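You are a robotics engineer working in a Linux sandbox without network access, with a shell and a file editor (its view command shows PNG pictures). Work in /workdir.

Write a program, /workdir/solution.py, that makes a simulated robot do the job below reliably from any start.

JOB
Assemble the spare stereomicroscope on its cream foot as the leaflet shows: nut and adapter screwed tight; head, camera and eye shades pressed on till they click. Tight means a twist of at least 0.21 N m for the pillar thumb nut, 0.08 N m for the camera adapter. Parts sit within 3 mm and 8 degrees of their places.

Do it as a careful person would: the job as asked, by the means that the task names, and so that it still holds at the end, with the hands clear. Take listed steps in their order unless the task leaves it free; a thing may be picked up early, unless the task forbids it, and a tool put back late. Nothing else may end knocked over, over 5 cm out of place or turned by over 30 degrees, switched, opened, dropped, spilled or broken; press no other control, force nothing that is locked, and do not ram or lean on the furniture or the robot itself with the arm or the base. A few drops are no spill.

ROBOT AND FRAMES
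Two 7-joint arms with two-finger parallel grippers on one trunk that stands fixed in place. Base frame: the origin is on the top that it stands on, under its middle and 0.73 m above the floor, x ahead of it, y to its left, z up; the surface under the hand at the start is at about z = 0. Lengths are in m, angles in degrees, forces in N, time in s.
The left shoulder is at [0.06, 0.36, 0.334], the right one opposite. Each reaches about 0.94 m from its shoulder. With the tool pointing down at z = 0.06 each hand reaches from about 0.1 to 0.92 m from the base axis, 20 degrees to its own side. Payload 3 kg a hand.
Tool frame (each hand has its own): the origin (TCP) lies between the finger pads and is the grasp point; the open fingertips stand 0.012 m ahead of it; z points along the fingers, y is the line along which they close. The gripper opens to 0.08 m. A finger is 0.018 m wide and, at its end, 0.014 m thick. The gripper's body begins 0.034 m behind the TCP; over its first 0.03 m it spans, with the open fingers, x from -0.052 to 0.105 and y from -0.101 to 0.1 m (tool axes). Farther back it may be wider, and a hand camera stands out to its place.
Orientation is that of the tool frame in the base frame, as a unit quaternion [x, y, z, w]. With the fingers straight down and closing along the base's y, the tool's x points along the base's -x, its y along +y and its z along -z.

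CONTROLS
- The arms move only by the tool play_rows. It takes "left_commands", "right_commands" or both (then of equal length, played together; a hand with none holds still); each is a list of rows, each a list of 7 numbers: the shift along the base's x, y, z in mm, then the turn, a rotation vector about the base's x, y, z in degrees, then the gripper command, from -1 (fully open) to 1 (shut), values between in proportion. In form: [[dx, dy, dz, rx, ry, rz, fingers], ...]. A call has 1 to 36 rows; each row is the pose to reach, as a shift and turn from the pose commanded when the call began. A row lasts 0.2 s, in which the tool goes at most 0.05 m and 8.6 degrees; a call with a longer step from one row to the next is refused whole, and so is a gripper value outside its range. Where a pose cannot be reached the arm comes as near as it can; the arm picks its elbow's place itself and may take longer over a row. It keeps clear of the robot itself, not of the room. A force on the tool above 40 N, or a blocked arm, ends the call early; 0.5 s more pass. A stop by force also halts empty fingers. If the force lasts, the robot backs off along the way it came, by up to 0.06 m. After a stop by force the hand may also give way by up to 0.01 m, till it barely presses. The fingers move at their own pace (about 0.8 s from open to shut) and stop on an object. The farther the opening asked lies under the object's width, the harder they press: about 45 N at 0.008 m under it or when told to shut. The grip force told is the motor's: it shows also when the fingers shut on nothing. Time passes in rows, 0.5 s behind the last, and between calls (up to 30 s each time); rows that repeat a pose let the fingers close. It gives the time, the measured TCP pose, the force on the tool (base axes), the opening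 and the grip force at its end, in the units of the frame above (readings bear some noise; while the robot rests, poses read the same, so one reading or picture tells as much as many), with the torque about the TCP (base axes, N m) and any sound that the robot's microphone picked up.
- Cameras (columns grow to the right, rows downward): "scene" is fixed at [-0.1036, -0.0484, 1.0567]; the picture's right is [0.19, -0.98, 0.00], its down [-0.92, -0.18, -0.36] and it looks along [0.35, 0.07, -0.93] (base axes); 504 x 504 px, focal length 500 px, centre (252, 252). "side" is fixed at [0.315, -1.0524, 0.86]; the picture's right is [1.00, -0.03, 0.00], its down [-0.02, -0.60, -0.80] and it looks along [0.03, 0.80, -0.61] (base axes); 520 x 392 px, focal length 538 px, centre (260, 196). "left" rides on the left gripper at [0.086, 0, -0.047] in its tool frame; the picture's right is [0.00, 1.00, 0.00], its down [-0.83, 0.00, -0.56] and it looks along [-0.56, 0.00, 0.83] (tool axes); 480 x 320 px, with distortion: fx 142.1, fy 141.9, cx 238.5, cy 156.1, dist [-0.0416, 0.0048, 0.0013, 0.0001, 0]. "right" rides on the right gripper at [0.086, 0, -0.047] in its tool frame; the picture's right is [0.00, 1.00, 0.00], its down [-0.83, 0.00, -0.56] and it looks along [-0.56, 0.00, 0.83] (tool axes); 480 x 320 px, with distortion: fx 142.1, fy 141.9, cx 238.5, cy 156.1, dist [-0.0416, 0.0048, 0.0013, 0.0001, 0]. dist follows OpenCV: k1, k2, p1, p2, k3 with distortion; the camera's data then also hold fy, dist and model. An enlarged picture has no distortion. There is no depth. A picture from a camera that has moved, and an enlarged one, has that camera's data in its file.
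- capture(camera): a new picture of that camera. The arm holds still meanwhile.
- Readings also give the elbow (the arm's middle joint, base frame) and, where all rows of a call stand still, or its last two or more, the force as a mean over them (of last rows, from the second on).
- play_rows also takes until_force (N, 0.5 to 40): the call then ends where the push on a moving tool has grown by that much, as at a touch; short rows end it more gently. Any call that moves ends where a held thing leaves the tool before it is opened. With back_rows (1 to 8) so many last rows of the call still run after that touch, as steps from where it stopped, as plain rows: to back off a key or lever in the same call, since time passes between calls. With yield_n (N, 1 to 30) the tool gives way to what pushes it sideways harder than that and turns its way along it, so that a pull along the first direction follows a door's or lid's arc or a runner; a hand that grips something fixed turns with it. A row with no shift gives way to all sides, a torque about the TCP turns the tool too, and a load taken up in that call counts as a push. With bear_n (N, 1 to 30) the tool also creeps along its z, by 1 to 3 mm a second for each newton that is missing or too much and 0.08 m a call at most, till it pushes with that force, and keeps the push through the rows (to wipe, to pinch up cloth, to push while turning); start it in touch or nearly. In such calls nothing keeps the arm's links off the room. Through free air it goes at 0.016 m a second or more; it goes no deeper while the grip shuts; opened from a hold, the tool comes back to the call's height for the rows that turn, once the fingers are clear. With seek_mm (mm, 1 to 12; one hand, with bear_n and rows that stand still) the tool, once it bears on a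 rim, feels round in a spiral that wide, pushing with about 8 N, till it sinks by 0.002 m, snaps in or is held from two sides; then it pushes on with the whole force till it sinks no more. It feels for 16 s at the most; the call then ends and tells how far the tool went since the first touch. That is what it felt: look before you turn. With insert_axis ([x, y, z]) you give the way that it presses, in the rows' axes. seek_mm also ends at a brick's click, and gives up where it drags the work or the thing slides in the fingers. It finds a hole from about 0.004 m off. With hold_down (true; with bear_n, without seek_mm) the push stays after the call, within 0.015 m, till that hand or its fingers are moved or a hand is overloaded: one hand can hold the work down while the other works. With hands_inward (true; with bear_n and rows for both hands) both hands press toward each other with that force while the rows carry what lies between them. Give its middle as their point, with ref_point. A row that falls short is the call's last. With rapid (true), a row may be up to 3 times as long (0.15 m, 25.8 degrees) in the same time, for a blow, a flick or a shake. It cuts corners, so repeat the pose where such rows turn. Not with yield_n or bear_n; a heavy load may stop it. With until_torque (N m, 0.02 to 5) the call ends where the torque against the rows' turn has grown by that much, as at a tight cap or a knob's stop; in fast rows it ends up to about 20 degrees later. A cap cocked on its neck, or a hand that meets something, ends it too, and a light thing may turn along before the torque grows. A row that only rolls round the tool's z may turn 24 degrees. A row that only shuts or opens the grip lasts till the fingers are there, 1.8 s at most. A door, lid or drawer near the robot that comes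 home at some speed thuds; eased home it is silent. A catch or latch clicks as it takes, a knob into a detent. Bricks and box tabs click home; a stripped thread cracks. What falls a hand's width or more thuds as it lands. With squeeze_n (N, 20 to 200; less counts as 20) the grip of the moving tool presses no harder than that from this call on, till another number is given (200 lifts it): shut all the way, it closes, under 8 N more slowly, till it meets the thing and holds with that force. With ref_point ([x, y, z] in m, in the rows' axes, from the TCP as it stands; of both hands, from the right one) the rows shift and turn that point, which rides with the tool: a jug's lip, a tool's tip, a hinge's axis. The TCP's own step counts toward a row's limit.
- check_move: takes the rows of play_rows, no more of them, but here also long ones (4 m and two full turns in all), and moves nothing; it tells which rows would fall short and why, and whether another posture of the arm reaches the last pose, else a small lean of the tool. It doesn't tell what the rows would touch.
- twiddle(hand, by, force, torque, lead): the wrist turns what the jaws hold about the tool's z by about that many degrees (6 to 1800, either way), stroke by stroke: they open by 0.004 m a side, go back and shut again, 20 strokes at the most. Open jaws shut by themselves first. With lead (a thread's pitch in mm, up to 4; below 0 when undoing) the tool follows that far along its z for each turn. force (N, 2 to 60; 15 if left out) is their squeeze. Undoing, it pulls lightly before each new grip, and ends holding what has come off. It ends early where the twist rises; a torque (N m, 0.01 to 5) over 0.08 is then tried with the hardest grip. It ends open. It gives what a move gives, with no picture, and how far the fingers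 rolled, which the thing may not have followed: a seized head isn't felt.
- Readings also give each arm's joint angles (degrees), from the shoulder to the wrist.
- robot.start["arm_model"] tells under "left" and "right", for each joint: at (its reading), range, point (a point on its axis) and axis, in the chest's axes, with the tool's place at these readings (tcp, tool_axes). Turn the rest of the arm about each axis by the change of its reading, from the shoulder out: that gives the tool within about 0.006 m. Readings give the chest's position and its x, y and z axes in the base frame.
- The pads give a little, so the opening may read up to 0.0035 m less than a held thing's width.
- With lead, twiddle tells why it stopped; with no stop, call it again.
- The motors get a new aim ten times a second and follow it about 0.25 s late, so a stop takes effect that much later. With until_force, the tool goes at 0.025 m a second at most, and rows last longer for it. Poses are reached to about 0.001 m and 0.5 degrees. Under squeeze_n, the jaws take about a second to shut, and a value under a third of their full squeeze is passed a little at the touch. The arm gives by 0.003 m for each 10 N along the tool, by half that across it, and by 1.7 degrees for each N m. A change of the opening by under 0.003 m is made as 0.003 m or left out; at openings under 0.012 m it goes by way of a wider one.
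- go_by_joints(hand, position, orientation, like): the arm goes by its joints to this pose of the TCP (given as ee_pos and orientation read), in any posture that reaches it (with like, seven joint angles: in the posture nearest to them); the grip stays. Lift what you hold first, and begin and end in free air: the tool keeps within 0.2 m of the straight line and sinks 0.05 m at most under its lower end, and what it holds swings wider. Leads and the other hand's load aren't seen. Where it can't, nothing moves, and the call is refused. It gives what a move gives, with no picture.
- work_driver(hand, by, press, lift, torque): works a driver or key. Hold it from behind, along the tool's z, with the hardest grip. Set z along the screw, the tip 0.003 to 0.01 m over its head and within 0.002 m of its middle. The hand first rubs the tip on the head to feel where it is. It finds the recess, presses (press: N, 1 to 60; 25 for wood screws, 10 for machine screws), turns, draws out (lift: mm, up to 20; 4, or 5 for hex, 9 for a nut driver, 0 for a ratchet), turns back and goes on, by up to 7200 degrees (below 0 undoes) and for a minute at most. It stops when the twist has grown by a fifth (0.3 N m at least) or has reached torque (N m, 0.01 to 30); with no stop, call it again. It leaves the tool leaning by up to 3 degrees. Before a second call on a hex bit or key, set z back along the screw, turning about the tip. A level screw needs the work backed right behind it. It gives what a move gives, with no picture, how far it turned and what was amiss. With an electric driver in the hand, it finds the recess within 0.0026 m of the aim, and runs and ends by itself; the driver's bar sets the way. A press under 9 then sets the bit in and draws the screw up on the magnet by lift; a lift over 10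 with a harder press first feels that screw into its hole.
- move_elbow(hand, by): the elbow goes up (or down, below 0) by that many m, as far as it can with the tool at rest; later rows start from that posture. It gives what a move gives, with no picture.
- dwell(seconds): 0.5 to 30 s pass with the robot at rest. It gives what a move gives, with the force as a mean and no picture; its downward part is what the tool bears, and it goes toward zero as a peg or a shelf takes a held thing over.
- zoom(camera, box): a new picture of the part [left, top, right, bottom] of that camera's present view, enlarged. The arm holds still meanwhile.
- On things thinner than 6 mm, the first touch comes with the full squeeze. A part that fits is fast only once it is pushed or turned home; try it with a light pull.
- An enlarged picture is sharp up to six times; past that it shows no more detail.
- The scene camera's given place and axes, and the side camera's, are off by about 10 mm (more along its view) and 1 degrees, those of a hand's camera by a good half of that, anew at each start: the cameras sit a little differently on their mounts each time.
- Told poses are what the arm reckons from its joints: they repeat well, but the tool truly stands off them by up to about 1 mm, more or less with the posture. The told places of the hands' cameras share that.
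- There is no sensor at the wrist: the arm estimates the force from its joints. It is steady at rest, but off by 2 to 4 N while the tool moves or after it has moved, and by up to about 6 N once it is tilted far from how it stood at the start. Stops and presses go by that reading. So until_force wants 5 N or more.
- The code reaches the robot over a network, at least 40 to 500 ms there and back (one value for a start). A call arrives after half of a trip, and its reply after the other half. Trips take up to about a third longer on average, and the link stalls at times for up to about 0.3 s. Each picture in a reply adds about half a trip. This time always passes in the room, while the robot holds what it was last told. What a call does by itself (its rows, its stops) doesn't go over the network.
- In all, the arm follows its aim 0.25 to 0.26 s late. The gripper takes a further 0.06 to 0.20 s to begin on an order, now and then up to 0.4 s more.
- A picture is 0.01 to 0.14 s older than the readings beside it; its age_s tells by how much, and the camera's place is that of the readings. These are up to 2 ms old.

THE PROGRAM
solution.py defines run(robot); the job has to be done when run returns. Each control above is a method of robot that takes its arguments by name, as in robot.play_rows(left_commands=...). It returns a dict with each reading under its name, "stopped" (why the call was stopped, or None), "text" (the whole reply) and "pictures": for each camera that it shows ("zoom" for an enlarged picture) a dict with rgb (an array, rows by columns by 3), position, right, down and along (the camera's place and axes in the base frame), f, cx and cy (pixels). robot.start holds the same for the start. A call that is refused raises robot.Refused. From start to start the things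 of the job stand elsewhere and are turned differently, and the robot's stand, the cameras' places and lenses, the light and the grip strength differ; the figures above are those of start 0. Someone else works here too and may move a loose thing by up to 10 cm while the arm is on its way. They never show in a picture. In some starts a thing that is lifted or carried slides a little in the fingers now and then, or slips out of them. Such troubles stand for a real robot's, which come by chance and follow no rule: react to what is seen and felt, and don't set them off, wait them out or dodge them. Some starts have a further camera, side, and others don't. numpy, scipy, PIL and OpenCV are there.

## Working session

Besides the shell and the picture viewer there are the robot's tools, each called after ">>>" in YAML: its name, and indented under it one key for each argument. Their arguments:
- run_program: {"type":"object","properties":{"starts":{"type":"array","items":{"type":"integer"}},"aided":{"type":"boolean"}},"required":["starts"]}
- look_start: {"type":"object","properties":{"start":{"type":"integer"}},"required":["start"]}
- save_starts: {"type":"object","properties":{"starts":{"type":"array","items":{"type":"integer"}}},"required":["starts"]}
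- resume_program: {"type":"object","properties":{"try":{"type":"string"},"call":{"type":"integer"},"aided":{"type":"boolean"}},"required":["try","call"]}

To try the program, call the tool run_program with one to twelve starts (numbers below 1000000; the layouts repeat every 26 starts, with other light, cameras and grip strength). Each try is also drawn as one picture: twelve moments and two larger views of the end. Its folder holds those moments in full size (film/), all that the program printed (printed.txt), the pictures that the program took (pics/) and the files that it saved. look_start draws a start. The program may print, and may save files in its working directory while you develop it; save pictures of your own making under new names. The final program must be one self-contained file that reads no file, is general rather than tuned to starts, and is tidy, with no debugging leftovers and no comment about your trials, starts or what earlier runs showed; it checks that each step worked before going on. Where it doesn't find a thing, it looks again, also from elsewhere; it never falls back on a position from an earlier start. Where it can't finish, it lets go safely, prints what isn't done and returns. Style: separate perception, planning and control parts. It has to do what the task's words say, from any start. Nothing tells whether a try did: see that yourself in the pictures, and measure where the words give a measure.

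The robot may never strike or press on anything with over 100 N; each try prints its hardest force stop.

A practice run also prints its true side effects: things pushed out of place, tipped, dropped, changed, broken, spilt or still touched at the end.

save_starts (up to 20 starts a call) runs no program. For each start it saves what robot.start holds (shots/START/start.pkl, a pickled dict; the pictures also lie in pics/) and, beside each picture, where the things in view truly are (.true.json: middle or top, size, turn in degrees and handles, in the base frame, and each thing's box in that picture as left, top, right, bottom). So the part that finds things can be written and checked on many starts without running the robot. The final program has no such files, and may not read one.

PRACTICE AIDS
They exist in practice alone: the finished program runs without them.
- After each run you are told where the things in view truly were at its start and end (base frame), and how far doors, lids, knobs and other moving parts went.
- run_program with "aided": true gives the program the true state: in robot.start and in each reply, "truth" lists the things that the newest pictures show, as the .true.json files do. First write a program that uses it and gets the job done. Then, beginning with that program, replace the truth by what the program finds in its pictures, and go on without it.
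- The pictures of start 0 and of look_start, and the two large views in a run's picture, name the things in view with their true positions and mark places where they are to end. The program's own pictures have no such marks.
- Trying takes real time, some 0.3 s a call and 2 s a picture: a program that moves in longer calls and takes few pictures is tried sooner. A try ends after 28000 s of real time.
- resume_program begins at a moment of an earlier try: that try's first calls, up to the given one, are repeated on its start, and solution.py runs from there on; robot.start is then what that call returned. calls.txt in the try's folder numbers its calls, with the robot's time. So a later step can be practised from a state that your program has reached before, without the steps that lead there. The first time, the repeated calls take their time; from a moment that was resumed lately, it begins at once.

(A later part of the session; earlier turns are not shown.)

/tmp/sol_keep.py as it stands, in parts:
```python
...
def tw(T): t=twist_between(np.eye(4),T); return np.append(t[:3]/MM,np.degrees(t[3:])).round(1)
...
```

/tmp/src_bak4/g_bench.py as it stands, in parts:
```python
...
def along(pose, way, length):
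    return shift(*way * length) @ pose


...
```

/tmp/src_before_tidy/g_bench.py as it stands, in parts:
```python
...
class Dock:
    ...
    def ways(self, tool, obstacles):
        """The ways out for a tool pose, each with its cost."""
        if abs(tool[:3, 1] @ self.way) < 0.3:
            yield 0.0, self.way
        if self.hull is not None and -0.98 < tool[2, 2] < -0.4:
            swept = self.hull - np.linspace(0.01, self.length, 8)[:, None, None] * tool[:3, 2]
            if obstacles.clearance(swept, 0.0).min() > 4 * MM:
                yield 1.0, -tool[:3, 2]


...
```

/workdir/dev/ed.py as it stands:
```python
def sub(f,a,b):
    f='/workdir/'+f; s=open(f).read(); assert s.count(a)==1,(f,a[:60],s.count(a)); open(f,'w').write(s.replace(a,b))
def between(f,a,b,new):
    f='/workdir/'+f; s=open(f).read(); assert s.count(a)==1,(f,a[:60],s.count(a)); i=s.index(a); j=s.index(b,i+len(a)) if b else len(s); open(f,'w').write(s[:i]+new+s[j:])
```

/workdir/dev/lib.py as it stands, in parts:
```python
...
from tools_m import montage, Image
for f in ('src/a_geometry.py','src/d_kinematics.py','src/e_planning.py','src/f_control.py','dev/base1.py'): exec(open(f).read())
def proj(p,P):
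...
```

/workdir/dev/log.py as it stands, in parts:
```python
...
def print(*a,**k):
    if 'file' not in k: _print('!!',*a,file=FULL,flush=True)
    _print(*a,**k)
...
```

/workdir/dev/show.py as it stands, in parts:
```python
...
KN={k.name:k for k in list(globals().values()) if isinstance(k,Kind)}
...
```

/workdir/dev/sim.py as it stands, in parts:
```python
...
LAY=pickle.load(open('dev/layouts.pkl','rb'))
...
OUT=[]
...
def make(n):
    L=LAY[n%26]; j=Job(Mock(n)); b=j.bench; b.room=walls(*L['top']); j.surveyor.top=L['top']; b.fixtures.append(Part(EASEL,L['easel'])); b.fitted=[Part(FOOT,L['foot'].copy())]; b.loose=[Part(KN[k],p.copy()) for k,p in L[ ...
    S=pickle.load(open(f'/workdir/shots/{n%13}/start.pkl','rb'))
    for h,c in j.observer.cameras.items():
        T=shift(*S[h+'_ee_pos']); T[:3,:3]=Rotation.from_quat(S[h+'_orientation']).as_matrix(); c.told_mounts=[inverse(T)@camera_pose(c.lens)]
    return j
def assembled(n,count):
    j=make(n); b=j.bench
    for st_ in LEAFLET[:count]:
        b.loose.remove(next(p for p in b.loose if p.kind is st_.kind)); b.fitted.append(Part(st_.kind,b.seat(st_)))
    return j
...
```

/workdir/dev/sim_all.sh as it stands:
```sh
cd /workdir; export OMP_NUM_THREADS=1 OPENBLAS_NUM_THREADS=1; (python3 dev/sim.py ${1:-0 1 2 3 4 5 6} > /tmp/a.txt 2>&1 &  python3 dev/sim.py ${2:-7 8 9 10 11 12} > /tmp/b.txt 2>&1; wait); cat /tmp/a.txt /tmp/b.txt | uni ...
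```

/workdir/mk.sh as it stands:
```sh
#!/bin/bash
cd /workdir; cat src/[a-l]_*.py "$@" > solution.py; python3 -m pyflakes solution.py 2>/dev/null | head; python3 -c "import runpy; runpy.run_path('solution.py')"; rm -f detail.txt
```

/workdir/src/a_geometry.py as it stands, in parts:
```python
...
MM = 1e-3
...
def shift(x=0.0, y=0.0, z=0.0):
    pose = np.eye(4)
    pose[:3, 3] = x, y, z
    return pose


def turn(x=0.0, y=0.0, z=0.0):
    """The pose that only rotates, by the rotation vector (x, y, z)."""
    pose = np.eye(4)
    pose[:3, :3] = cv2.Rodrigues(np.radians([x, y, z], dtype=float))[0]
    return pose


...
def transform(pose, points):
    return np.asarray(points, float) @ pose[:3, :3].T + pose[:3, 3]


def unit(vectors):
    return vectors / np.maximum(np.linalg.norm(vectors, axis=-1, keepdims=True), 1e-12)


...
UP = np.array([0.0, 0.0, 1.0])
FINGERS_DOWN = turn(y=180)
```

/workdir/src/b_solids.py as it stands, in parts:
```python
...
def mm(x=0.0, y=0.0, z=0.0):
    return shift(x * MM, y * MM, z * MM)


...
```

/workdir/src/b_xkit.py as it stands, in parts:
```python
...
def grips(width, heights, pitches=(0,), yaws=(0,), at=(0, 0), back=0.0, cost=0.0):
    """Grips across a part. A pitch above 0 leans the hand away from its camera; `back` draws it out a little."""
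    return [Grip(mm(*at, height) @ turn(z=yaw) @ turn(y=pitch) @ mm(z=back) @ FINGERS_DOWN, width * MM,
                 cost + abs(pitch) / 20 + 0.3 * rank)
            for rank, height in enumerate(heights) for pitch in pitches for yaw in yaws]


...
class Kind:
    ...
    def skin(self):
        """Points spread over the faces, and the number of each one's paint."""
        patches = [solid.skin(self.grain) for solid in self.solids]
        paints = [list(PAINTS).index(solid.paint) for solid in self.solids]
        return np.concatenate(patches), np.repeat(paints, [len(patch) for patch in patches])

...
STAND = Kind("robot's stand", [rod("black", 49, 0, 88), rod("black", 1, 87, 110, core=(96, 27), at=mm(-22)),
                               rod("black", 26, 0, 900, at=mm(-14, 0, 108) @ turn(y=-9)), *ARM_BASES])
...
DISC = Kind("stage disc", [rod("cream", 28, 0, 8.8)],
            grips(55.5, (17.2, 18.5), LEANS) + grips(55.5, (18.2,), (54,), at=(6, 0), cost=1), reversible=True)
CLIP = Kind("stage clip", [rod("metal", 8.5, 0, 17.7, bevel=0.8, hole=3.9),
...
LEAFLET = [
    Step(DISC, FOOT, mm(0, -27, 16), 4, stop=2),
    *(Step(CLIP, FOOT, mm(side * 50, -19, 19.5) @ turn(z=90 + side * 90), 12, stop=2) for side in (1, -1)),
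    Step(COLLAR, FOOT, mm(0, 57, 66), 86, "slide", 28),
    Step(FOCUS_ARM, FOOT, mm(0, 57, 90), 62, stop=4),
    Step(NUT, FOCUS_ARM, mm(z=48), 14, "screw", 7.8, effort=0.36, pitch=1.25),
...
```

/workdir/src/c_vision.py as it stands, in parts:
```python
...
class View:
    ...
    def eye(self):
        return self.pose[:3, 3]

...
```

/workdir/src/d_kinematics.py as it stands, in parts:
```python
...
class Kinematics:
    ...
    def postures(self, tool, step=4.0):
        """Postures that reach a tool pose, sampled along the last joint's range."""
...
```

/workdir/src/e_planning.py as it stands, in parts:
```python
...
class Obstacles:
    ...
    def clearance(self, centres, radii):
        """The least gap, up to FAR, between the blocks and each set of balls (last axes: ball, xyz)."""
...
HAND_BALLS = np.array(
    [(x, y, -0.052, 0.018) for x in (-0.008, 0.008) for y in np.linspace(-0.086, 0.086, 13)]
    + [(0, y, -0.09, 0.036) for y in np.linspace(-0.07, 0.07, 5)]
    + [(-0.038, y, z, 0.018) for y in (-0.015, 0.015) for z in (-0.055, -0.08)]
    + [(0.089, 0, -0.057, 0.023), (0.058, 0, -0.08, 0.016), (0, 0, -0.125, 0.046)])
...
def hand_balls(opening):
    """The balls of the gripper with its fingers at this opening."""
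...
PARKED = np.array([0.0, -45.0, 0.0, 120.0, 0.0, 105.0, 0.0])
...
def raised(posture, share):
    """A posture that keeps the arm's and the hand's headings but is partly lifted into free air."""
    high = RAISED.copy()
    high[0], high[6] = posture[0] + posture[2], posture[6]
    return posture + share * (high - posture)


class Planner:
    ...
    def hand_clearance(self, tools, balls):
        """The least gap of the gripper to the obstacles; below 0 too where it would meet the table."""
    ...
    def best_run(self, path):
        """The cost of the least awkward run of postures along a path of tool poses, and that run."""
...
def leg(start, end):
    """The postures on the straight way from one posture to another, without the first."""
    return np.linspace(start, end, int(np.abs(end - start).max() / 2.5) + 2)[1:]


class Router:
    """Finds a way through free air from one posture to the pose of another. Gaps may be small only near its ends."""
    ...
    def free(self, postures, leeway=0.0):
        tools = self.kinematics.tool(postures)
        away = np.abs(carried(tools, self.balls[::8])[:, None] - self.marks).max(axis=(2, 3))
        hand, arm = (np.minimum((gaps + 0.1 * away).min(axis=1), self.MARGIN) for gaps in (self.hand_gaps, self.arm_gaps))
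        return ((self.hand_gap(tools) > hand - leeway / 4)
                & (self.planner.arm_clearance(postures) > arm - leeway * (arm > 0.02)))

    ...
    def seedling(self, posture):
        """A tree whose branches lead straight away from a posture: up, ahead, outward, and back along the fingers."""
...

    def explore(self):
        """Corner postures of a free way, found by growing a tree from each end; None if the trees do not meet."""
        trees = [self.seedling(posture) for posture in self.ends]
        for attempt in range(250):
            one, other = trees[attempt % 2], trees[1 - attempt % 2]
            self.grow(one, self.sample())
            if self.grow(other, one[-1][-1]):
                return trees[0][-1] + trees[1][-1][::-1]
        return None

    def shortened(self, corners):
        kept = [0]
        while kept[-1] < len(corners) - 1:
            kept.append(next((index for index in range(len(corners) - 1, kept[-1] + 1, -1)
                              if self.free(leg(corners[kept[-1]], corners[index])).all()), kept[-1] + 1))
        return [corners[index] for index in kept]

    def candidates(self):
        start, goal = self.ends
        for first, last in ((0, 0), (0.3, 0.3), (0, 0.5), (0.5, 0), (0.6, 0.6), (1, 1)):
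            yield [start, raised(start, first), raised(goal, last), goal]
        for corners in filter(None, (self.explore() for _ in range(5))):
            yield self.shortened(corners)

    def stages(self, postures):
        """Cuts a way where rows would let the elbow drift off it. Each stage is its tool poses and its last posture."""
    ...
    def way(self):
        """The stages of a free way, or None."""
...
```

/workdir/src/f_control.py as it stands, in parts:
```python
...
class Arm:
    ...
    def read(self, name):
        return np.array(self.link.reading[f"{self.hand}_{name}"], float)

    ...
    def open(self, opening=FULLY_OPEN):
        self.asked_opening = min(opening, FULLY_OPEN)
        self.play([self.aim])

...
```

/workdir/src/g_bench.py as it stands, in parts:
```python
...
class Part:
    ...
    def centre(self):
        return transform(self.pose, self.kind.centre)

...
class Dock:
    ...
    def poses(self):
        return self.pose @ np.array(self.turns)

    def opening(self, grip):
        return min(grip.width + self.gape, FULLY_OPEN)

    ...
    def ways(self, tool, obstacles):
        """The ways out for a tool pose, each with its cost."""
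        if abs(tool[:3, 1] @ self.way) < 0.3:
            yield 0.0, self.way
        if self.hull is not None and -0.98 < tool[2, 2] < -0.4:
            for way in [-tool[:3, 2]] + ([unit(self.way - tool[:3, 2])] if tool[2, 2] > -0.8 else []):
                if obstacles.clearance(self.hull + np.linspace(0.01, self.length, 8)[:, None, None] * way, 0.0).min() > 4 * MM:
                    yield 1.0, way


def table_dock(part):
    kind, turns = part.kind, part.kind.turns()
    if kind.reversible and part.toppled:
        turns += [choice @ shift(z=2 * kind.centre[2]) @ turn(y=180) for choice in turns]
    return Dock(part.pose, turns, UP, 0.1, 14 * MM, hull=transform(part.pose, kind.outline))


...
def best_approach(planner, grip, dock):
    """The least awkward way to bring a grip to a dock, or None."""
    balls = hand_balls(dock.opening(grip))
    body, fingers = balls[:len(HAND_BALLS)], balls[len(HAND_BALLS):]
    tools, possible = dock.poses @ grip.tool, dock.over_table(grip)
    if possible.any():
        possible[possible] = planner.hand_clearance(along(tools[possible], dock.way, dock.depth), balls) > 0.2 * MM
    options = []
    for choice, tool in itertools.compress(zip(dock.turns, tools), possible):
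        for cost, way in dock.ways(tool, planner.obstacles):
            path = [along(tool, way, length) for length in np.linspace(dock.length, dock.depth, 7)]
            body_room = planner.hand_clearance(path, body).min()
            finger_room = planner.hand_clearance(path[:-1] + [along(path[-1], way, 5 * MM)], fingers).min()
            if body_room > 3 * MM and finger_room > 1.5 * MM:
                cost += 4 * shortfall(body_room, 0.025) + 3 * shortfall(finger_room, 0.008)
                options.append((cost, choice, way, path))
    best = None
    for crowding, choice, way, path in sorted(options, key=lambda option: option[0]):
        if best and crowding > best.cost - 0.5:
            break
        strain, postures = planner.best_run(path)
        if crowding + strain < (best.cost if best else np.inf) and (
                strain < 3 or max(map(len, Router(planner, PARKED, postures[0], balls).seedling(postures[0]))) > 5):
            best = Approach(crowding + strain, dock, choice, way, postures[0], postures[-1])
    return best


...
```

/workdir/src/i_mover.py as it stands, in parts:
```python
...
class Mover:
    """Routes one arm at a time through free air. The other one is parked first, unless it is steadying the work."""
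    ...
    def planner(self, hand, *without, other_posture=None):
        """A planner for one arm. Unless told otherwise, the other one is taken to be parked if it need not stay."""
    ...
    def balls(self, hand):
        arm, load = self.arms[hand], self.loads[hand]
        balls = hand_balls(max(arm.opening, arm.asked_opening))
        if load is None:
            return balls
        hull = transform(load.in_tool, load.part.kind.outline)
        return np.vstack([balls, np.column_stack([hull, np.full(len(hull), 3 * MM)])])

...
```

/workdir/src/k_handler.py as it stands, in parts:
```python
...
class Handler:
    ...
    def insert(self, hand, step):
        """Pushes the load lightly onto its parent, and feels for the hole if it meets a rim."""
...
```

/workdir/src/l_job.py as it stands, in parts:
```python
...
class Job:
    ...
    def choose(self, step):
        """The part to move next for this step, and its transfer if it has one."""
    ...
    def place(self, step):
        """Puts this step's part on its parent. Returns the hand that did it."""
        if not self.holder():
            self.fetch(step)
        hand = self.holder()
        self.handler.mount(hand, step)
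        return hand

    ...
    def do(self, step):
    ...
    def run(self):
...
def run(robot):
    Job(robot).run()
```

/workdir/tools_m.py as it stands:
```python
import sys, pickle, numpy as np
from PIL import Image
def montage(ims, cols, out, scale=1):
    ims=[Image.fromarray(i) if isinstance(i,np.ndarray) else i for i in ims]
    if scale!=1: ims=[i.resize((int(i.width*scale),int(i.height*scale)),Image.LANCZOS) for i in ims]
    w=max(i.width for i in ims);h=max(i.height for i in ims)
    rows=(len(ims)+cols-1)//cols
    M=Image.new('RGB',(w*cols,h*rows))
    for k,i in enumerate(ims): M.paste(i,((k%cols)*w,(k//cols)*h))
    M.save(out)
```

```bash
cd /workdir && export OMP_NUM_THREADS=1 OPENBLAS_NUM_THREADS=1; python3 - <<'E'
import sys; sys.path.insert(0,'dev')
from ed import *
sub('src/g_bench.py','''            for way in [-tool[:3, 2]] + ([unit(self.way - tool[:3, 2])] if tool[2, 2] > -0.8 else []):
                if obstacles.clearance(self.hull + np.linspace(0.01, self.length, 8)[:, None, None] * way, 0.0).min() > 4 * MM:
                    yield 1.0, way
''','''            swept = self.hull - np.linspace(0.01, self.length, 8)[:, None, None] * tool[:3, 2]
            if obstacles.clearance(swept, 0.0).min() > 4 * MM:
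                yield 1.0, -tool[:3, 2]
''')
E
cat > t_x.py <<'E'
import sys; sys.argv=sys.argv[:1]
exec(open('/workdir/dev/sim.py').read())
j=make(14); part=next(p for p in j.bench.loose if p.kind is DISC); print(part.centre*1000)
d=table_dock(part); pl=j.mover.planner('left',part); print(pl.kinematics.low,pl.kinematics.high)
for pitch,h,ax in ((52,18.2,7),(54,18.2,6)):
    g=grips(55.5,(h,),(pitch,),at=(ax,0))[0]; balls=hand_balls(d.opening(g)); body,fing=balls[:len(HAND_BALLS)],balls[len(HAND_BALLS):]
    for k,tool in enumerate(d.poses@g.tool):
        if pl.hand_clearance(tool,balls)>0:
            path=[along(tool,UP,l) for l in np.linspace(.1,0,7)]; c,run=pl.best_run(path)
            R=Router(pl,PARKED,run[0],balls); t=time.time(); fr=[]
            for corners in itertools.islice(R.candidates(),8):
                P=np.vstack([corners[0], *map(leg, corners, corners[1:])]); fr.append((int(R.free(P).all()),bool(R.stages(P)),round(time.time()-t,2)))
            print(pitch,k*15,fr,[R.free(leg(run[0],raised(run[0],s))).all() for s in (.3,.5,1)])
E
python3 t_x.py | sed 's/np\.//g;s/True_*/T/g;s/False_*/F/g'| cut -c1-230
```

```text
[ 34.  479.    4.4]
[-164.  -99. -164.    6. -164.  -33. -209.] [164.  99. 164. 174. 164. 179. 119.]
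52 75 [(0, T, 0.04), (0, F, 0.14), (0, F, 0.26), (0, T, 0.31), (0, F, 0.45), (0, F, 0.63), (1, T, 0.72), (1, T, 0.81)] [F, F, F]
52 90 [(0, F, 0.07), (0, F, 0.17), (0, F, 0.3), (0, F, 0.38), (0, F, 0.52), (0, F, 0.72), (1, T, 0.82), (1, T, 1.0)] [F, F, F]
52 105 [(0, F, 0.09), (0, F, 0.21), (0, F, 0.34), (0, F, 0.44), (0, F, 0.6), (0, F, 0.81), (1, T, 1.59), (1, T, 2.27)] [F, F, F]
54 75 [(0, T, 0.05), (0, F, 0.14), (0, F, 0.24), (0, T, 0.3), (0, F, 0.42), (0, F, 0.6), (1, T, 0.69), (1, T, 0.78)] [F, F, F]
54 90 [(0, F, 0.07), (0, F, 0.17), (0, F, 0.28), (0, F, 0.36), (0, F, 0.49), (0, F, 0.68), (1, T, 0.86), (1, T, 0.96)] [F, F, F]
54 105 [(0, F, 0.08), (0, F, 0.2), (0, F, 0.32), (0, F, 0.41), (0, F, 0.56), (0, F, 0.76), (1, T, 1.64), (1, T, 4.39)] [F, F, F]
```

```bash
cd /workdir && export OMP_NUM_THREADS=1 OPENBLAS_NUM_THREADS=1; python3 - <<'E'
import sys; sys.path.insert(0,'dev')
from ed import *
sub('src/g_bench.py','''        if crowding + strain < (best.cost if best else np.inf) and (
                strain < 3 or max(map(len, Router(planner, PARKED, postures[0], balls).seedling(postures[0]))) > 5):
''','''        if crowding + strain < (best.cost if best else np.inf) and (
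                strain < 3 or Router(planner, PARKED, postures[0], balls).promising()):
''')
sub('src/e_planning.py','''    def explore(self):
''','''    def explore(self, attempts=250):
''')
sub('src/e_planning.py','for attempt in range(250):','for attempt in range(attempts):')
sub('src/e_planning.py','''    def shortened(self, corners):''','''    def promising(self):
        """A quick guess at whether there is a way."""
        return max(map(len, self.seedling(self.ends[1]))) > 5 or bool(self.explore(60))

    def shortened(self, corners):''')
sub('src/b_xkit.py','grips(55.5, (18.2,), (54,), at=(6, 0), cost=1)','grips(55.5, (18.2,), (52, 54), at=(7, 0), cost=1)')
E
cat > t_x.py <<'E'
import sys; sys.argv=sys.argv[:1]
exec(open('/workdir/dev/sim.py').read())
j=make(14); part=next(p for p in j.bench.loose if p.kind is DISC); p0=part.pose
for dx,dy in ((0,0),(2,0),(-2,0),(0,-2),(0,2),(0,-4),(20,0),(-20,0),(-30,3)):
    part.pose=mm(dx,dy)@p0; t=time.time(); p,T=j.choose(LEAFLET[0]); print(dx,dy,T and (round(T.cost,1),tw(T.grip.tool@FINGERS_DOWN),T.place.dock.fall is None),round(time.time()-t),'s',flush=True)
E
python3 t_x.py | sed 's/np\.//g'| cut -c1-230
```

```text
0 0 (float64(8.9), array([ 7. ,  0. , 18.2,  0. , 54. ,  0. ]), False) 4 s
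2 0 (float64(8.9), array([ 7. ,  0. , 18.2,  0. , 54. ,  0. ]), False) 3 s
-2 0 (float64(8.9), array([ 7. ,  0. , 18.2,  0. , 54. ,  0. ]), False) 3 s
0 -2 (float64(10.2), array([ 7. ,  0. , 18.2,  0. , 54. ,  0. ]), False) 3 s
0 2 (float64(8.0), array([ 7. ,  0. , 18.2,  0. , 54. ,  0. ]), False) 3 s
0 -4 (float64(12.0), array([ 7. ,  0. , 18.2,  0. , 54. ,  0. ]), False) 4 s
20 0 (float64(9.0), array([ 7. ,  0. , 18.2,  0. , 54. ,  0. ]), False) 3 s
-20 0 (float64(8.1), array([ 7. ,  0. , 18.2,  0. , 54. ,  0. ]), False) 2 s
-30 3 (float64(6.6), array([ 7. ,  0. , 18.2,  0. , 54. ,  0. ]), False) 2 s
```

```bash
cd /workdir && export OMP_NUM_THREADS=1 OPENBLAS_NUM_THREADS=1; cat > dev/mc_base.py <<'E'
# upright parts against the arms' bases: can the job go on?
import sys; A=sys.argv[1:]; sys.argv=sys.argv[:1]
exec(open('/workdir/dev/sim.py').read())
n=int(A[0]); side=int(A[1]); Job.ATTEMPTS=2; R=np.random.default_rng(n); done=set()
O=Obstacles(Part(STAND,np.eye(4)).blocks)
for i,step in enumerate(LEAFLET):
    k=step.kind
    if k in done or (len(A)>2 and str(i) not in A[2].split(',')): continue
    done.add(k); res=[]
    for name,start,way in (('o0',(.0,.4),(0,1)),('o5',(.05,.4),(0,1)),('fo',(.06,.36),(.7,.7)),('f',(.06,.36),(1,0)),('fi',(.06,.36),(.7,-.7)),('i3',(.03,.32),(0,-1)),('pole',(0.,0.),(1,.3))):
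        j=assembled(n,i); b=j.bench; part=next(p for p in b.loose if p.kind is k); rest=turn(z=R.uniform(0,360))@k.usual_rest
        for l in np.arange(0,.3,.002):
            spot=(np.array(start)+l*np.array(way))*(1,side); part.pose=shift(*spot)@rest
            if O.clearance(transform(part.pose,np.vstack([k.hull,k.skin[0]])),0.)>-.001: break
        b.loose=[p for p in b.loose if p is part or (p.kind is not k and np.linalg.norm(p.centre-part.centre)>p.kind.radius+k.radius+.035)]
        OUT.clear(); LAST[0]=None; t=time.time(); sys.stdout=open('/dev/null','w')
        try: j.do(step); ok=''
        except Trouble as e: ok='FAIL'
        sys.stdout=sys.__stdout__
        res.append(f"{name}:{ok}{'+'.join(o[5:] if o[:5]!='SHOVE' else o for o in OUT if o[:4]!='HOLD')}")
    print(n,side,i,k.name[:12].ljust(12),' '.join(res),flush=True)
E
(python3 dev/mc_base.py 14 1 > /tmp/a.txt 2>&1 & python3 dev/mc_base.py 1 -1 > /tmp/b.txt 2>&1; wait); cat /tmp/a.txt /tmp/b.txt | cut -c1-200
```

```text
Still running in the background as job /tmp/bash_jobs.1000/7149ecff8a28 (pid 11835).
```

```bash
cat /tmp/a.txt /tmp/b.txt | cut -c1-200
```

```text
14 1 0 stage disc   o0:L6r+L2 o5:L8r+L2 fo:FAIL f:FAIL fi:FAIL i3:R3r+R19r+R1 pole:FAIL
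14 1 1 stage clip   o0:L7r+R3 o5:FAIL fo:FAIL f:FAIL fi:FAIL i3:FAIL pole:FAIL
14 1 3 stop collar  o0:FAIL o5:L9r+L4 fo:FAIL f:FAIL fi:FAIL i3:L17r+L4 pole:L14r+L4
14 1 4 focus arm    o0:L4 o5:L5 fo:L7 f:L8 fi:FAIL i3:L10 pole:R5r+L2
14 1 5 pillar thumb o0:L13r o5:FAIL fo:FAIL f:FAIL fi:FAIL i3:FAIL pole:FAIL
14 1 6 focus wheel  o0:L12r o5:L14r+L1 fo:FAIL f:FAIL fi:FAIL i3:R3r+L19r+L1 pole:FAIL
14 1 8 light ring   o0:L7r o5:L7r+L1 fo:L11r+L1 f:L13r+L1 fi:FAIL i3:L13r+L1 pole:R5
14 1 9 zoom objecti o0:L8 o5:L7r+L1 fo:FAIL f:L16r+L1 fi:FAIL i3:R14r+L1 pole:R5
14 1 10 zoom ring    o0:L8r o5:L9r+L1 fo:L15r+L1 f:FAIL fi:FAIL i3:L12r+L1 pole:R2r+R14r+L3
14 1 11 binocular he o0:L9r+R0 o5:L8r+R2 fo:FAIL f:R10r+R0 fi:R13r+R2 i3:FAIL pole:L8r+R0
14 1 12 camera adapt o0:L9r+R4 o5:L14r+R4 fo:FAIL f:FAIL fi:FAIL i3:R17r+R6 pole:R0r+R14r+R4
14 1 13 camera       o0:L7r o5:L8r+L1 fo:FAIL f:FAIL fi:FAIL i3:L14r+L1 pole:L9r+L1
14 1 14 eyepiece     o0:L8r+L1 o5:L14r+L1 fo:FAIL f:FAIL fi:FAIL i3:FAIL pole:R8r+L1
14 1 16 eye shade    o0:L12r o5:FAIL fo:FAIL f:FAIL fi:FAIL i3:FAIL pole:FAIL
1 -1 0 stage disc   o0:FAIL o5:FAIL fo:FAIL f:FAIL fi:FAIL i3:L14r+L2 pole:FAIL
1 -1 1 stage clip   o0:FAIL o5:FAIL fo:FAIL f:FAIL fi:FAIL i3:FAIL pole:FAIL
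1 -1 3 stop collar  o0:FAIL o5:FAIL fo:FAIL f:FAIL fi:FAIL i3:L16r+L3 pole:L14r+L3
1 -1 4 focus arm    o0:FAIL o5:FAIL fo:R10r+R1 f:L9r+R1 fi:R6 i3:L14r+R1 pole:L4
1 -1 5 pillar thumb o0:FAIL o5:FAIL fo:FAIL f:FAIL fi:FAIL i3:FAIL pole:FAIL
1 -1 6 focus wheel  o0:FAIL o5:FAIL fo:FAIL f:FAIL fi:FAIL i3:R19r+R2 pole:FAIL
1 -1 8 light ring   o0:FAIL o5:FAIL fo:FAIL f:R11r+R0 fi:L15r+R0 i3:R14r+R0 pole:L5
1 -1 9 zoom objecti o0:FAIL o5:FAIL fo:FAIL f:FAIL fi:FAIL i3:R14r+R0 pole:L5
1 -1 10 zoom ring    o0:FAIL o5:FAIL fo:FAIL f:R16r+R1 fi:FAIL i3:R12r+R0 pole:L15r+R0
1 -1 11 binocular he o0:FAIL o5:FAIL fo:R9r+L2 f:R9r+L2 fi:L10r+R0 i3:FAILR15r+R18r pole:L9r+L1
1 -1 12 camera adapt o0:FAIL o5:FAIL fo:FAIL f:FAIL fi:FAIL i3:FAIL pole:L14r+L7
1 -1 13 camera       o0:FAIL o5:FAIL fo:FAIL f:FAIL fi:FAIL i3:R14r+L0 pole:L9r+L0
1 -1 14 eyepiece     o0:FAIL o5:FAIL fo:FAIL f:FAIL fi:FAIL i3:FAIL pole:L9r+R1
1 -1 16 eye shade    o0:FAIL o5:FAIL fo:FAIL f:FAIL fi:FAIL i3:FAIL pole:FAIL
```

```bash
cd /workdir && export OMP_NUM_THREADS=1 OPENBLAS_NUM_THREADS=1; cat > t_x.py <<'E'
import sys; sys.argv=sys.argv[:1]
exec(open('/workdir/dev/sim.py').read())
O=Obstacles(Part(STAND,np.eye(4)).blocks); rows=[]
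for n,L in LAY.items():
    for k,p in L['loose']:
        q=Part(KN[k],p); c=q.centre[:2]; d=min(np.linalg.norm(c-(.06,s*.36)) for s in(1,-1)); g=O.clearance(transform(p,q.kind.hull),0.)
        if g<.045: rows.append((round(g*1000),round(d*1000),round(np.linalg.norm(c)*1000),n,k,(c*1000).round()))
for r in sorted(rows,key=lambda r:r[0]): print(*r)
E
python3 t_x.py
```

```text
-4 122 480 14 stage disc [ 34. 479.]
18 142 228 5 focus wheel [  6. 228.]
21 357 92 8 camera adapter [92.  5.]
22 115 391 7 stage clip [174. 350.]
25 128 487 7 stage disc [121. 472.]
26 128 262 11 eye shade [ 105. -240.]
29 313 100 3 camera [ 88. -48.]
30 339 129 1 zoom objective [126.  28.]
33 123 342 3 focus wheel [167. 299.]
35 268 102 8 eye shade [ 42. -93.]
38 138 278 1 stage disc [134. 243.]
38 132 483 14 stage clip [145. 460.]
39 262 115 7 zoom ring [ 61. -98.]
42 142 452 4 zoom ring [ 193. -409.]
43 143 477 9 zoom ring [ 175. -444.]
44 130 290 4 eyepiece [ 138. -255.]
45 139 290 7 stage clip [146. 251.]
```

```bash
cd /workdir && export OMP_NUM_THREADS=1 OPENBLAS_NUM_THREADS=1; python3 - <<'E'
import sys; sys.path.insert(0,'dev')
from ed import *
between('dev/mc_base.py',"    for name,start,way in","        j=assembled","    for ang in (95,65,30,0,-35,-70,-100):\n        name,start,way=ang,(.06,.36),(np.cos(np.radians(ang)),np.sin(np.radians(ang)))\n")
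sub('dev/mc_base.py',"if O.clearance(transform(part.pose,np.vstack([k.hull,k.skin[0]])),0.)>-.001: break","H=transform(part.pose,np.vstack([k.hull,k.skin[0]]))\n            if np.linalg.norm(H[:,:2]-(.06,.36*side),axis=1).min()>.097 and O.clearance(H,0.)>-.001: break")
E
(python3 dev/mc_base.py 14 1 > /tmp/a.txt 2>&1 & python3 dev/mc_base.py 1 -1 > /tmp/b.txt 2>&1; wait); cat /tmp/a.txt /tmp/b.txt | cut -c1-200
```

```text
Still running in the background as job /tmp/bash_jobs.1000/1a174dd3cde3 (pid 12041).
```

```bash
cat /tmp/a.txt /tmp/b.txt | cut -c1-200
```

```text
14 1 0 stage disc   95:L7r+L2 65:L6r+L2 30:L8r+L2 0:R8r+L2 -35:FAIL -70:L9r+L2 -100:R3r+R12r+R1
14 1 1 stage clip   95:L8r+R3 65:FAIL 30:L8r+R3 0:FAIL -35:FAIL -70:FAIL -100:FAIL
14 1 3 stop collar  95:L11r+L4 65:L12r+L4 30:L16r+L4 0:L18r+L4 -35:FAIL -70:L11r+L4 -100:FAIL
14 1 4 focus arm    95:L5 65:L6 30:L4 0:L5 -35:FAIL -70:R5 -100:L13+R12r+R5
14 1 5 pillar thumb 95:FAIL 65:L16r+R2 30:L12r+R2 0:L11r+R2 -35:FAIL -70:R14r+R2 -100:FAIL
14 1 6 focus wheel  95:L13r+L1 65:L12r+L1 30:L10r+L1 0:L10r+L1 -35:FAIL -70:R14r+L1 -100:R3r+R20r+L1
14 1 8 light ring   95:L10 65:L8 30:L8 0:L8 -35:FAIL -70:L9 -100:L12
14 1 9 zoom objecti 95:L6r 65:L10 30:L10 0:R6 -35:FAIL -70:L10 -100:L11r+L1
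14 1 10 zoom ring    95:L9r+L1 65:L10 30:L10 0:L10 -35:FAIL -70:L11 -100:L10r+L1
14 1 11 binocular he 95:L9r+R0 65:L7r+R2 30:L9r+R1 0:R10r+R0 -35:R16r+R2 -70:R13r+R1 -100:L11r+R0
14 1 12 camera adapt 95:L13r+L4 65:L9r+R4 30:L7r+R6 0:L11r+R6 -35:FAIL -70:R12r+R6 -100:L13r+L4
14 1 13 camera       95:L8r+L1 65:L7r+L1 30:L7r+L1 0:L7r+L1 -35:FAIL -70:L9r+L1 -100:L11r+L1
14 1 14 eyepiece     95:L9r+L1 65:L7r+L0 30:L7r+L0 0:L8r+L0 -35:FAIL -70:L9r+L1 -100:R16r+L0
14 1 16 eye shade    95:L13r+L0 65:L12r+L0 30:L12r+L0 0:L12r+R1 -35:FAIL -70:L13r+L0 -100:R18r+L1
1 -1 0 stage disc   95:FAIL 65:FAIL 30:R3r+R9 0:L10 -35:L10 -70:R11r+R2 -100:R15
1 -1 1 stage clip   95:FAIL 65:FAIL 30:FAIL 0:FAIL -35:L6r+L3 -70:FAIL -100:L19r+L2
1 -1 3 stop collar  95:FAIL 65:R3r+R20r+R4 30:FAIL 0:R13r+L3 -35:L12r+L3 -70:L12r+L4 -100:L13r+L3
1 -1 4 focus arm    95:FAIL 65:FAIL 30:R7 0:L4 -35:L4 -70:L5 -100:FAIL
1 -1 5 pillar thumb 95:FAIL 65:FAIL 30:R3r+R14r+R2 0:L16r+R1 -35:L15r+R1 -70:L2r+R12r+L0 -100:FAIL
1 -1 6 focus wheel  95:FAIL 65:FAIL 30:R3r+R12r+R2 0:L11r+R2 -35:R12r+R2 -70:L15r+R3 -100:R19r+R2
1 -1 8 light ring   95:FAIL 65:FAIL 30:R3r+R8 0:L6 -35:L7 -70:R8 -100:R11r+R0
1 -1 9 zoom objecti 95:FAIL 65:FAIL 30:R10 0:L6 -35:L7 -70:L9 -100:R11r+R0
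1 -1 10 zoom ring    95:FAIL 65:FAIL 30:L17r+R1 0:L8 -35:L9 -70:R10 -100:R11r+R0
1 -1 11 binocular he 95:FAIL 65:FAIL 30:R9r+L2 0:R9r+L2 -35:R9r+R0 -70:R10r+R0 -100:R14r+L0
1 -1 12 camera adapt 95:FAIL 65:FAIL 30:R2r+R9r+L6 0:R8r+R3 -35:L11r+R3 -70:R14r+R5 -100:R11r+R3
1 -1 13 camera       95:FAIL 65:FAIL 30:R7r+L0 0:L6r+L0 -35:L7r+R1 -70:L9r+R1 -100:R12r+L0
1 -1 14 eyepiece     95:FAIL 65:FAIL 30:R8r+R1 0:R7r+R1 -35:R8r+R0 -70:R7r+R0 -100:L16r+R0
1 -1 16 eye shade    95:FAIL 65:FAIL 30:R12r+R0 0:L11r+R1 -35:L11r+R1 -70:R12r+R0 -100:R19r+R0
```

```bash
cd /workdir && ls shots/*/pics/*side*.png | head; python3 - <<'E'
import sys; sys.path.insert(0,'.')
from tools_m import montage, Image
import numpy as np,glob
f=['shots/1/pics/000_scene.png','shots/11/pics/000_scene.png','shots/9/pics/000_right.png','shots/11/pics/000_right.png']+glob.glob('shots/*/pics/000_side.png')[:2]
montage([np.array(Image.open(x).convert('RGB')) for x in f],3,'m.png')
E
```

```text
shots/0/pics/000_side.png
shots/1/pics/000_side.png
shots/10/pics/000_side.png
shots/11/pics/000_side.png
shots/12/pics/000_side.png
shots/2/pics/000_side.png
shots/3/pics/000_side.png
shots/4/pics/000_side.png
shots/5/pics/000_side.png
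shots/6/pics/000_side.png
```

View /workdir/m.png

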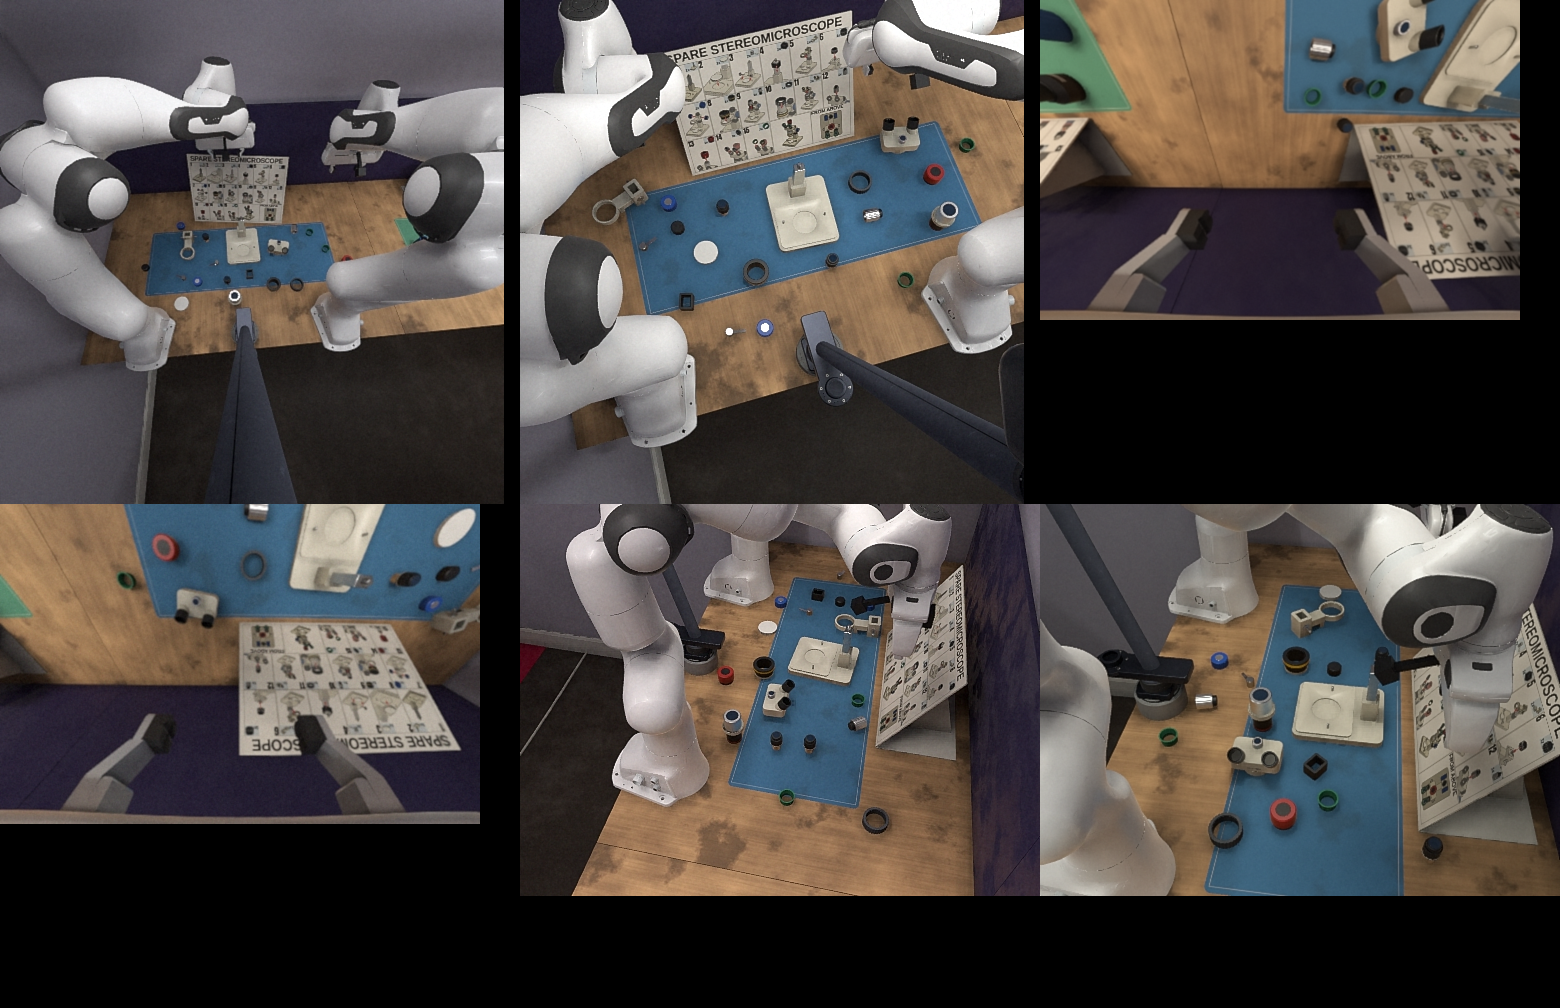

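```bash
cd /workdir && ./mk.sh dev/log.py && bash dev/sim_all.sh "0 1 2 3 4 5 6" "14 7 8 9 10 11 12"
```

```text
0 stageR1 stageL1 stageR3 stop R3 focusL1 pillaR1 focusR2 focusL3 lightL0 zoom L2 zoom L1 binocL0 camerL7 HOLDR1/38/90 camerR1 eyepiL0 eyepiL1 eye sL1 eye sL2 resets 59 rows 2068 16 s
1 stageR7 stageR2 stageR3 stop L4 focusR2 pillaR2 focusR2 focusR2 lightL0 zoom L2 zoom L3 binocL0 camerR6 HOLDL2/-38/90 camerR3 eyepiL0 eyepiR0 eye sR1 eye sL2 resets 80 rows 2090 25 s
2 stageR1 stageL2 stageL12 stop R4 focusL2 pillaL1 focusL2 focusL3 lightL1 zoom L3 zoom R2 binocL1 camerR6 HOLDR2/38/90 camerL0 eyepiL1 eyepiR1 eye sR1 eye sR2 resets 82 rows 1971 27 s
3 stageR2 stageR3 stageL4 stop R5 focusL1 pillaR1 focusL2 focusL9r focusL2 lightL0 zoom R3 zoom R1 binocL1 camerL4 HOLDL2/-38/90 camerL6 eyepiL1 eyepiR3 eye sR1 eye sL2 resets 77 rows 2281 33 s
4 stageL1 stageR1 stageL1 stop R3 focusR5 pillaL6 focusL5 focusR4 lightR1 zoom L2 zoom R7 binocL2 camerL6r camerL5 HOLDR2/-38/90 camerR0 eyepiL0 eyepiR9 eye sR2 eye sR2 resets 85 rows 2510 29 s
5 stageR7 stageL1 stageL2 stop L3 focusR1 pillaR0 focusL2 focusL12r focusR4 lightL4 zoom L0 zoom R1 binocL8r binocL0 camerR5 HOLDR2/38/90 camerL0 eyepiL2 eyepiR3 eye sL1 eye sL4 resets 75 rows 2307 107 s
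6 stageR1 stageR2 stageR2 stop L3 focusR1 pillaR0 focusR3 focusL6 lightL0 zoom R4 zoom R0 binocR8r binocR4 SHOVEl7 camerL7r camerL5 HOLDL2/-38/90 camerL0 eyepiL1 eyepiR0 eye sL0 eye sR0 resets 82 rows 2349 42 s
14 stageL9r stageL2 stageR9r stageL4 stageL14r stageL4 stop L4 focusR2 pillaR3 focusL1 focusL3 lightR4 zoom R0 zoom L2 binocR1 camerL5r camerL4 HOLDL1/38/90 camerL2 eyepiL0 eyepiR0 eye sL0 eye sL1 resets 89 rows 2734 52 s
7 stageL8r stageL2 stageR8 binocR9r stageL9 stop R4 focusL1 pillaL0 focusL1 focusL4 lightL1 zoom L1 zoom L5 binocL1 camerL6 HOLDL1/-38/90 camerL0 eyepiR0 eyepiR0 eye sR1 eye sR2 resets 76 rows 2168 38 s
8 stageL4 stageL2 stageR2 stop R4 focusR2 pillaR1 focusL1 focusL4 lightR0 zoom L0 zoom L7 binocL0 camerR11r camerR3 HOLDL2/-38/90 camerL1 eyepiL0 eyepiR2 eye sL1 eye sL6 resets 71 rows 2334 40 s
9 stageR2 stageR3r stageR2 stageR10 stop R4 focusL1 pillaL1 focusR1 focusR1 lightL4 zoom L0 zoom R6 binocL2 camerL6 HOLDL1/-38/90 camerL3 eyepiL1 eyepiR2 eye sR1 eye sR0 resets 77 rows 2153 17 s
eyepiece: the left arm has no free way
10 stageL2 stageL2 stageR2 stop R4 focusR1 pillaL0 focusR4 focusR2 lightR1 zoom L0 zoom L0 binocL2 camerR10 HOLDL4/-38/90 camerL4 eyepiL2 eyepiL5 eyepiL9 eye sR1 eye sR4 resets 79 rows 1997 90 s
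11 stageR1 stageR3 stageR5r stageR10 stop R4 focusL1 pillaR0 focusR1 focusR3 lightR0 zoom L3 zoom L1 binocR1 camerR6 HOLDL2/-38/90 camerL1 eyepiL0 eyepiL3 eye sR1 eye sR8 resets 87 rows 2478 51 s
12 stageL2 stageR2 stageR7 stop L3 focusR2 pillaR2 focusL4 focusL2 lightR1 zoom L0 zoom L1 binocL1 camerR7 HOLDR1/38/90 camerR4 eyepiR0 eyepiR2 eye sR0 eye sR0 resets 62 rows 2137 21 s
```

```bash
cd /workdir && export OMP_NUM_THREADS=1 OPENBLAS_NUM_THREADS=1; cat > t_x.py <<'E'
import sys; sys.argv=sys.argv[:1]
exec(open('/workdir/dev/sim.py').read())
VERB=1
j=assembled(10,14); 
print([(p.kind.name,(p.centre*1000).round()) for p in j.bench.loose],tw(j.bench.fixtures[1].pose),j.surveyor.top)
_r=Mover.route
def route(s,h,q):
    a=s.arms[h].posture; t=time.time(); r=_r(s,h,q); print('route',h,r,a.round(),q.round(),bool(s.loads[h]),round(time.time()-t,1)); return r
Mover.route=route
for step in LEAFLET[14:16]: j.do(step)
E
python3 t_x.py | cut -c1-230
```

```text
[('eye shade', array([ 199., -295.,    9.])), ('eye shade', array([ 447., -353.,    9.])), ('eyepiece', array([ 265., -337.,   25.])), ('eyepiece', array([ 108., -110.,   25.]))] [ 520.4 -105.1   -0.     0.    -0.     5.3] [[-0.05
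 [ 0.73  0.54]]
  pick eyepiece left [ 265. -337.   25.] grip [  0.   0.  37.   0. -25.   0.] cost 2.3 0.4 0.6 [  63.   47.    8.   78.   22.   60. -109.] [ 60. -20.  16. 151. -12.  24. -39.]
route left True [  0. -45.   0. 120.   0. 105.   0.] [  63.   47.    8.   78.   22.   60. -109.] False 0.0
route left True [  62.   47.    8.   78.   22.   60. -109.] [ 60. -20.  16. 151. -12.  24. -39.] True 0.0
  pick eyepiece left [ 108. -110.   25.] grip [ 0.  0. 37.  0. 15.  0.] cost 4.5 3.1 0.7 [ 21.  15.  61. 144. -55.  30. -81.] [ 97. -17. -16. 138. -26.  69.  53.]
route left False [ 60. -20.  16. 151. -12.  24. -39.] [ 21.  15.  61. 144. -55.  30. -81.] False 8.5
eyepiece: the left arm has no free way
  pick eyepiece right [ 108. -110.   25.] grip [  0.   0.  37.   0. -15.   0.] cost 8.0 6.8 0.5 [  85.  -15.   -4.  168.   -5.   42. -185.] [  78.  -37.   -2.  157.  -20.   62. -109.]
route left True [ 60. -20.  16. 151. -12.  24. -39.] [  0. -45.   0. 120.   0. 105.   0.] False 0.0
route right True [  0. -45.   0. 120.   0. 105.   0.] [  85.  -15.   -4.  168.   -5.   42. -185.] False 0.6
route right True [  84.  -15.   -4.  168.   -5.   42. -185.] [  78.  -37.   -2.  157.  -20.   62. -109.] True 1.2
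```

>>> run_program:
  starts: [14]
  aided: true

```text
start 14: the program ran to its end; ended at 1981 s after 1069 calls; force stops 0; side effects: none; picture: runs/056_start14/film.png
truly, at the start (base frame, m): microscope foot middle [0.318, 0.205, 0.076], turned 88.0 degrees; stage disc middle [0.034, 0.48, 0.005], turned 101.0 degrees; stage clip middle [0.222, 0.368, 0.009], turned 4.0 degrees; stage clip middle [0.144, 0.462, 0.009], turned 64.0 degrees; stop collar middle [0.35, 0.502, 0.012], turned -144.0 degrees; focus arm middle [0.351, 0.379, 0.024], turned 6.0 degrees; blue focus wheel middle [0.313, 0.623, 0.01], turned -160.0 degrees; blue focus wheel middle [0.278, 0.541, 0.01], turned -34.0 degrees; yellow-banded light ring middle [0.151, 0.188, 0.018], turned 118.0 degrees; zoom objective middle [0.29, -0.067, 0.044], turned 51.0 degrees; ribbed zoom ring middle [0.148, -0.154, 0.01], turned 58.0 degrees; eyepiece middle [0.518, -0.189, 0.025], turned -42.0 degrees; eyepiece middle [0.177, 0.089, 0.025], turned -124.0 degrees; pillar thumb nut middle [0.267, 0.415, 0.01], turned -110.0 degrees; binocular head middle [0.332, 0.056, 0.035], turned -117.0 degrees; camera adapter middle [0.498, -0.036, 0.015], turned -49.0 degrees
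truly, at the end (base frame, m): microscope foot middle [0.316, 0.204, 0.076], turned 89.0 degrees; stage disc middle [0.343, 0.203, 0.021], turned -35.0 degrees; stage clip middle [0.335, 0.239, 0.029], turned -91.0 degrees; stage clip middle [0.335, 0.168, 0.029], turned 89.0 degrees; stop collar middle [0.259, 0.205, 0.078], turned 89.0 degrees; focus arm middle [0.307, 0.205, 0.114], turned 90.0 degrees; blue focus wheel middle [0.259, 0.237, 0.116], turned 0.0 degrees; blue focus wheel middle [0.259, 0.173, 0.116], turned 0.0 degrees; yellow-banded light ring middle [0.343, 0.204, 0.12], turned -113.0 degrees; zoom objective middle [0.344, 0.204, 0.138], turned 139.0 degrees; ribbed zoom ring middle [0.343, 0.204, 0.158], turned 13.0 degrees; eyepiece middle [0.377, 0.233, 0.236], turned 52.0 degrees; eyepiece middle [0.377, 0.173, 0.236], turned -38.0 degrees; pillar thumb nut middle [0.259, 0.205, 0.147], turned 120.0 degrees; binocular head middle [0.35, 0.203, 0.203], turned 90.0 degrees; camera adapter middle [0.33, 0.203, 0.229], turned 179.0 degrees
stage clip: the left arm was held up: stopped in row 5 (left hand): the held thing left the tool; the commanded pose is now the measured one
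stage clip: the stage clip sits 2 mm high and 10 degrees off
zoom ring: the left arm was held up: stopped in row 5 (left hand): the held thing left the tool; the commanded pose is now the measured one
eye shade: the eye shade is not where it was
The microscope is assembled.
calls 1069 t 1981.4 cpu 200
```

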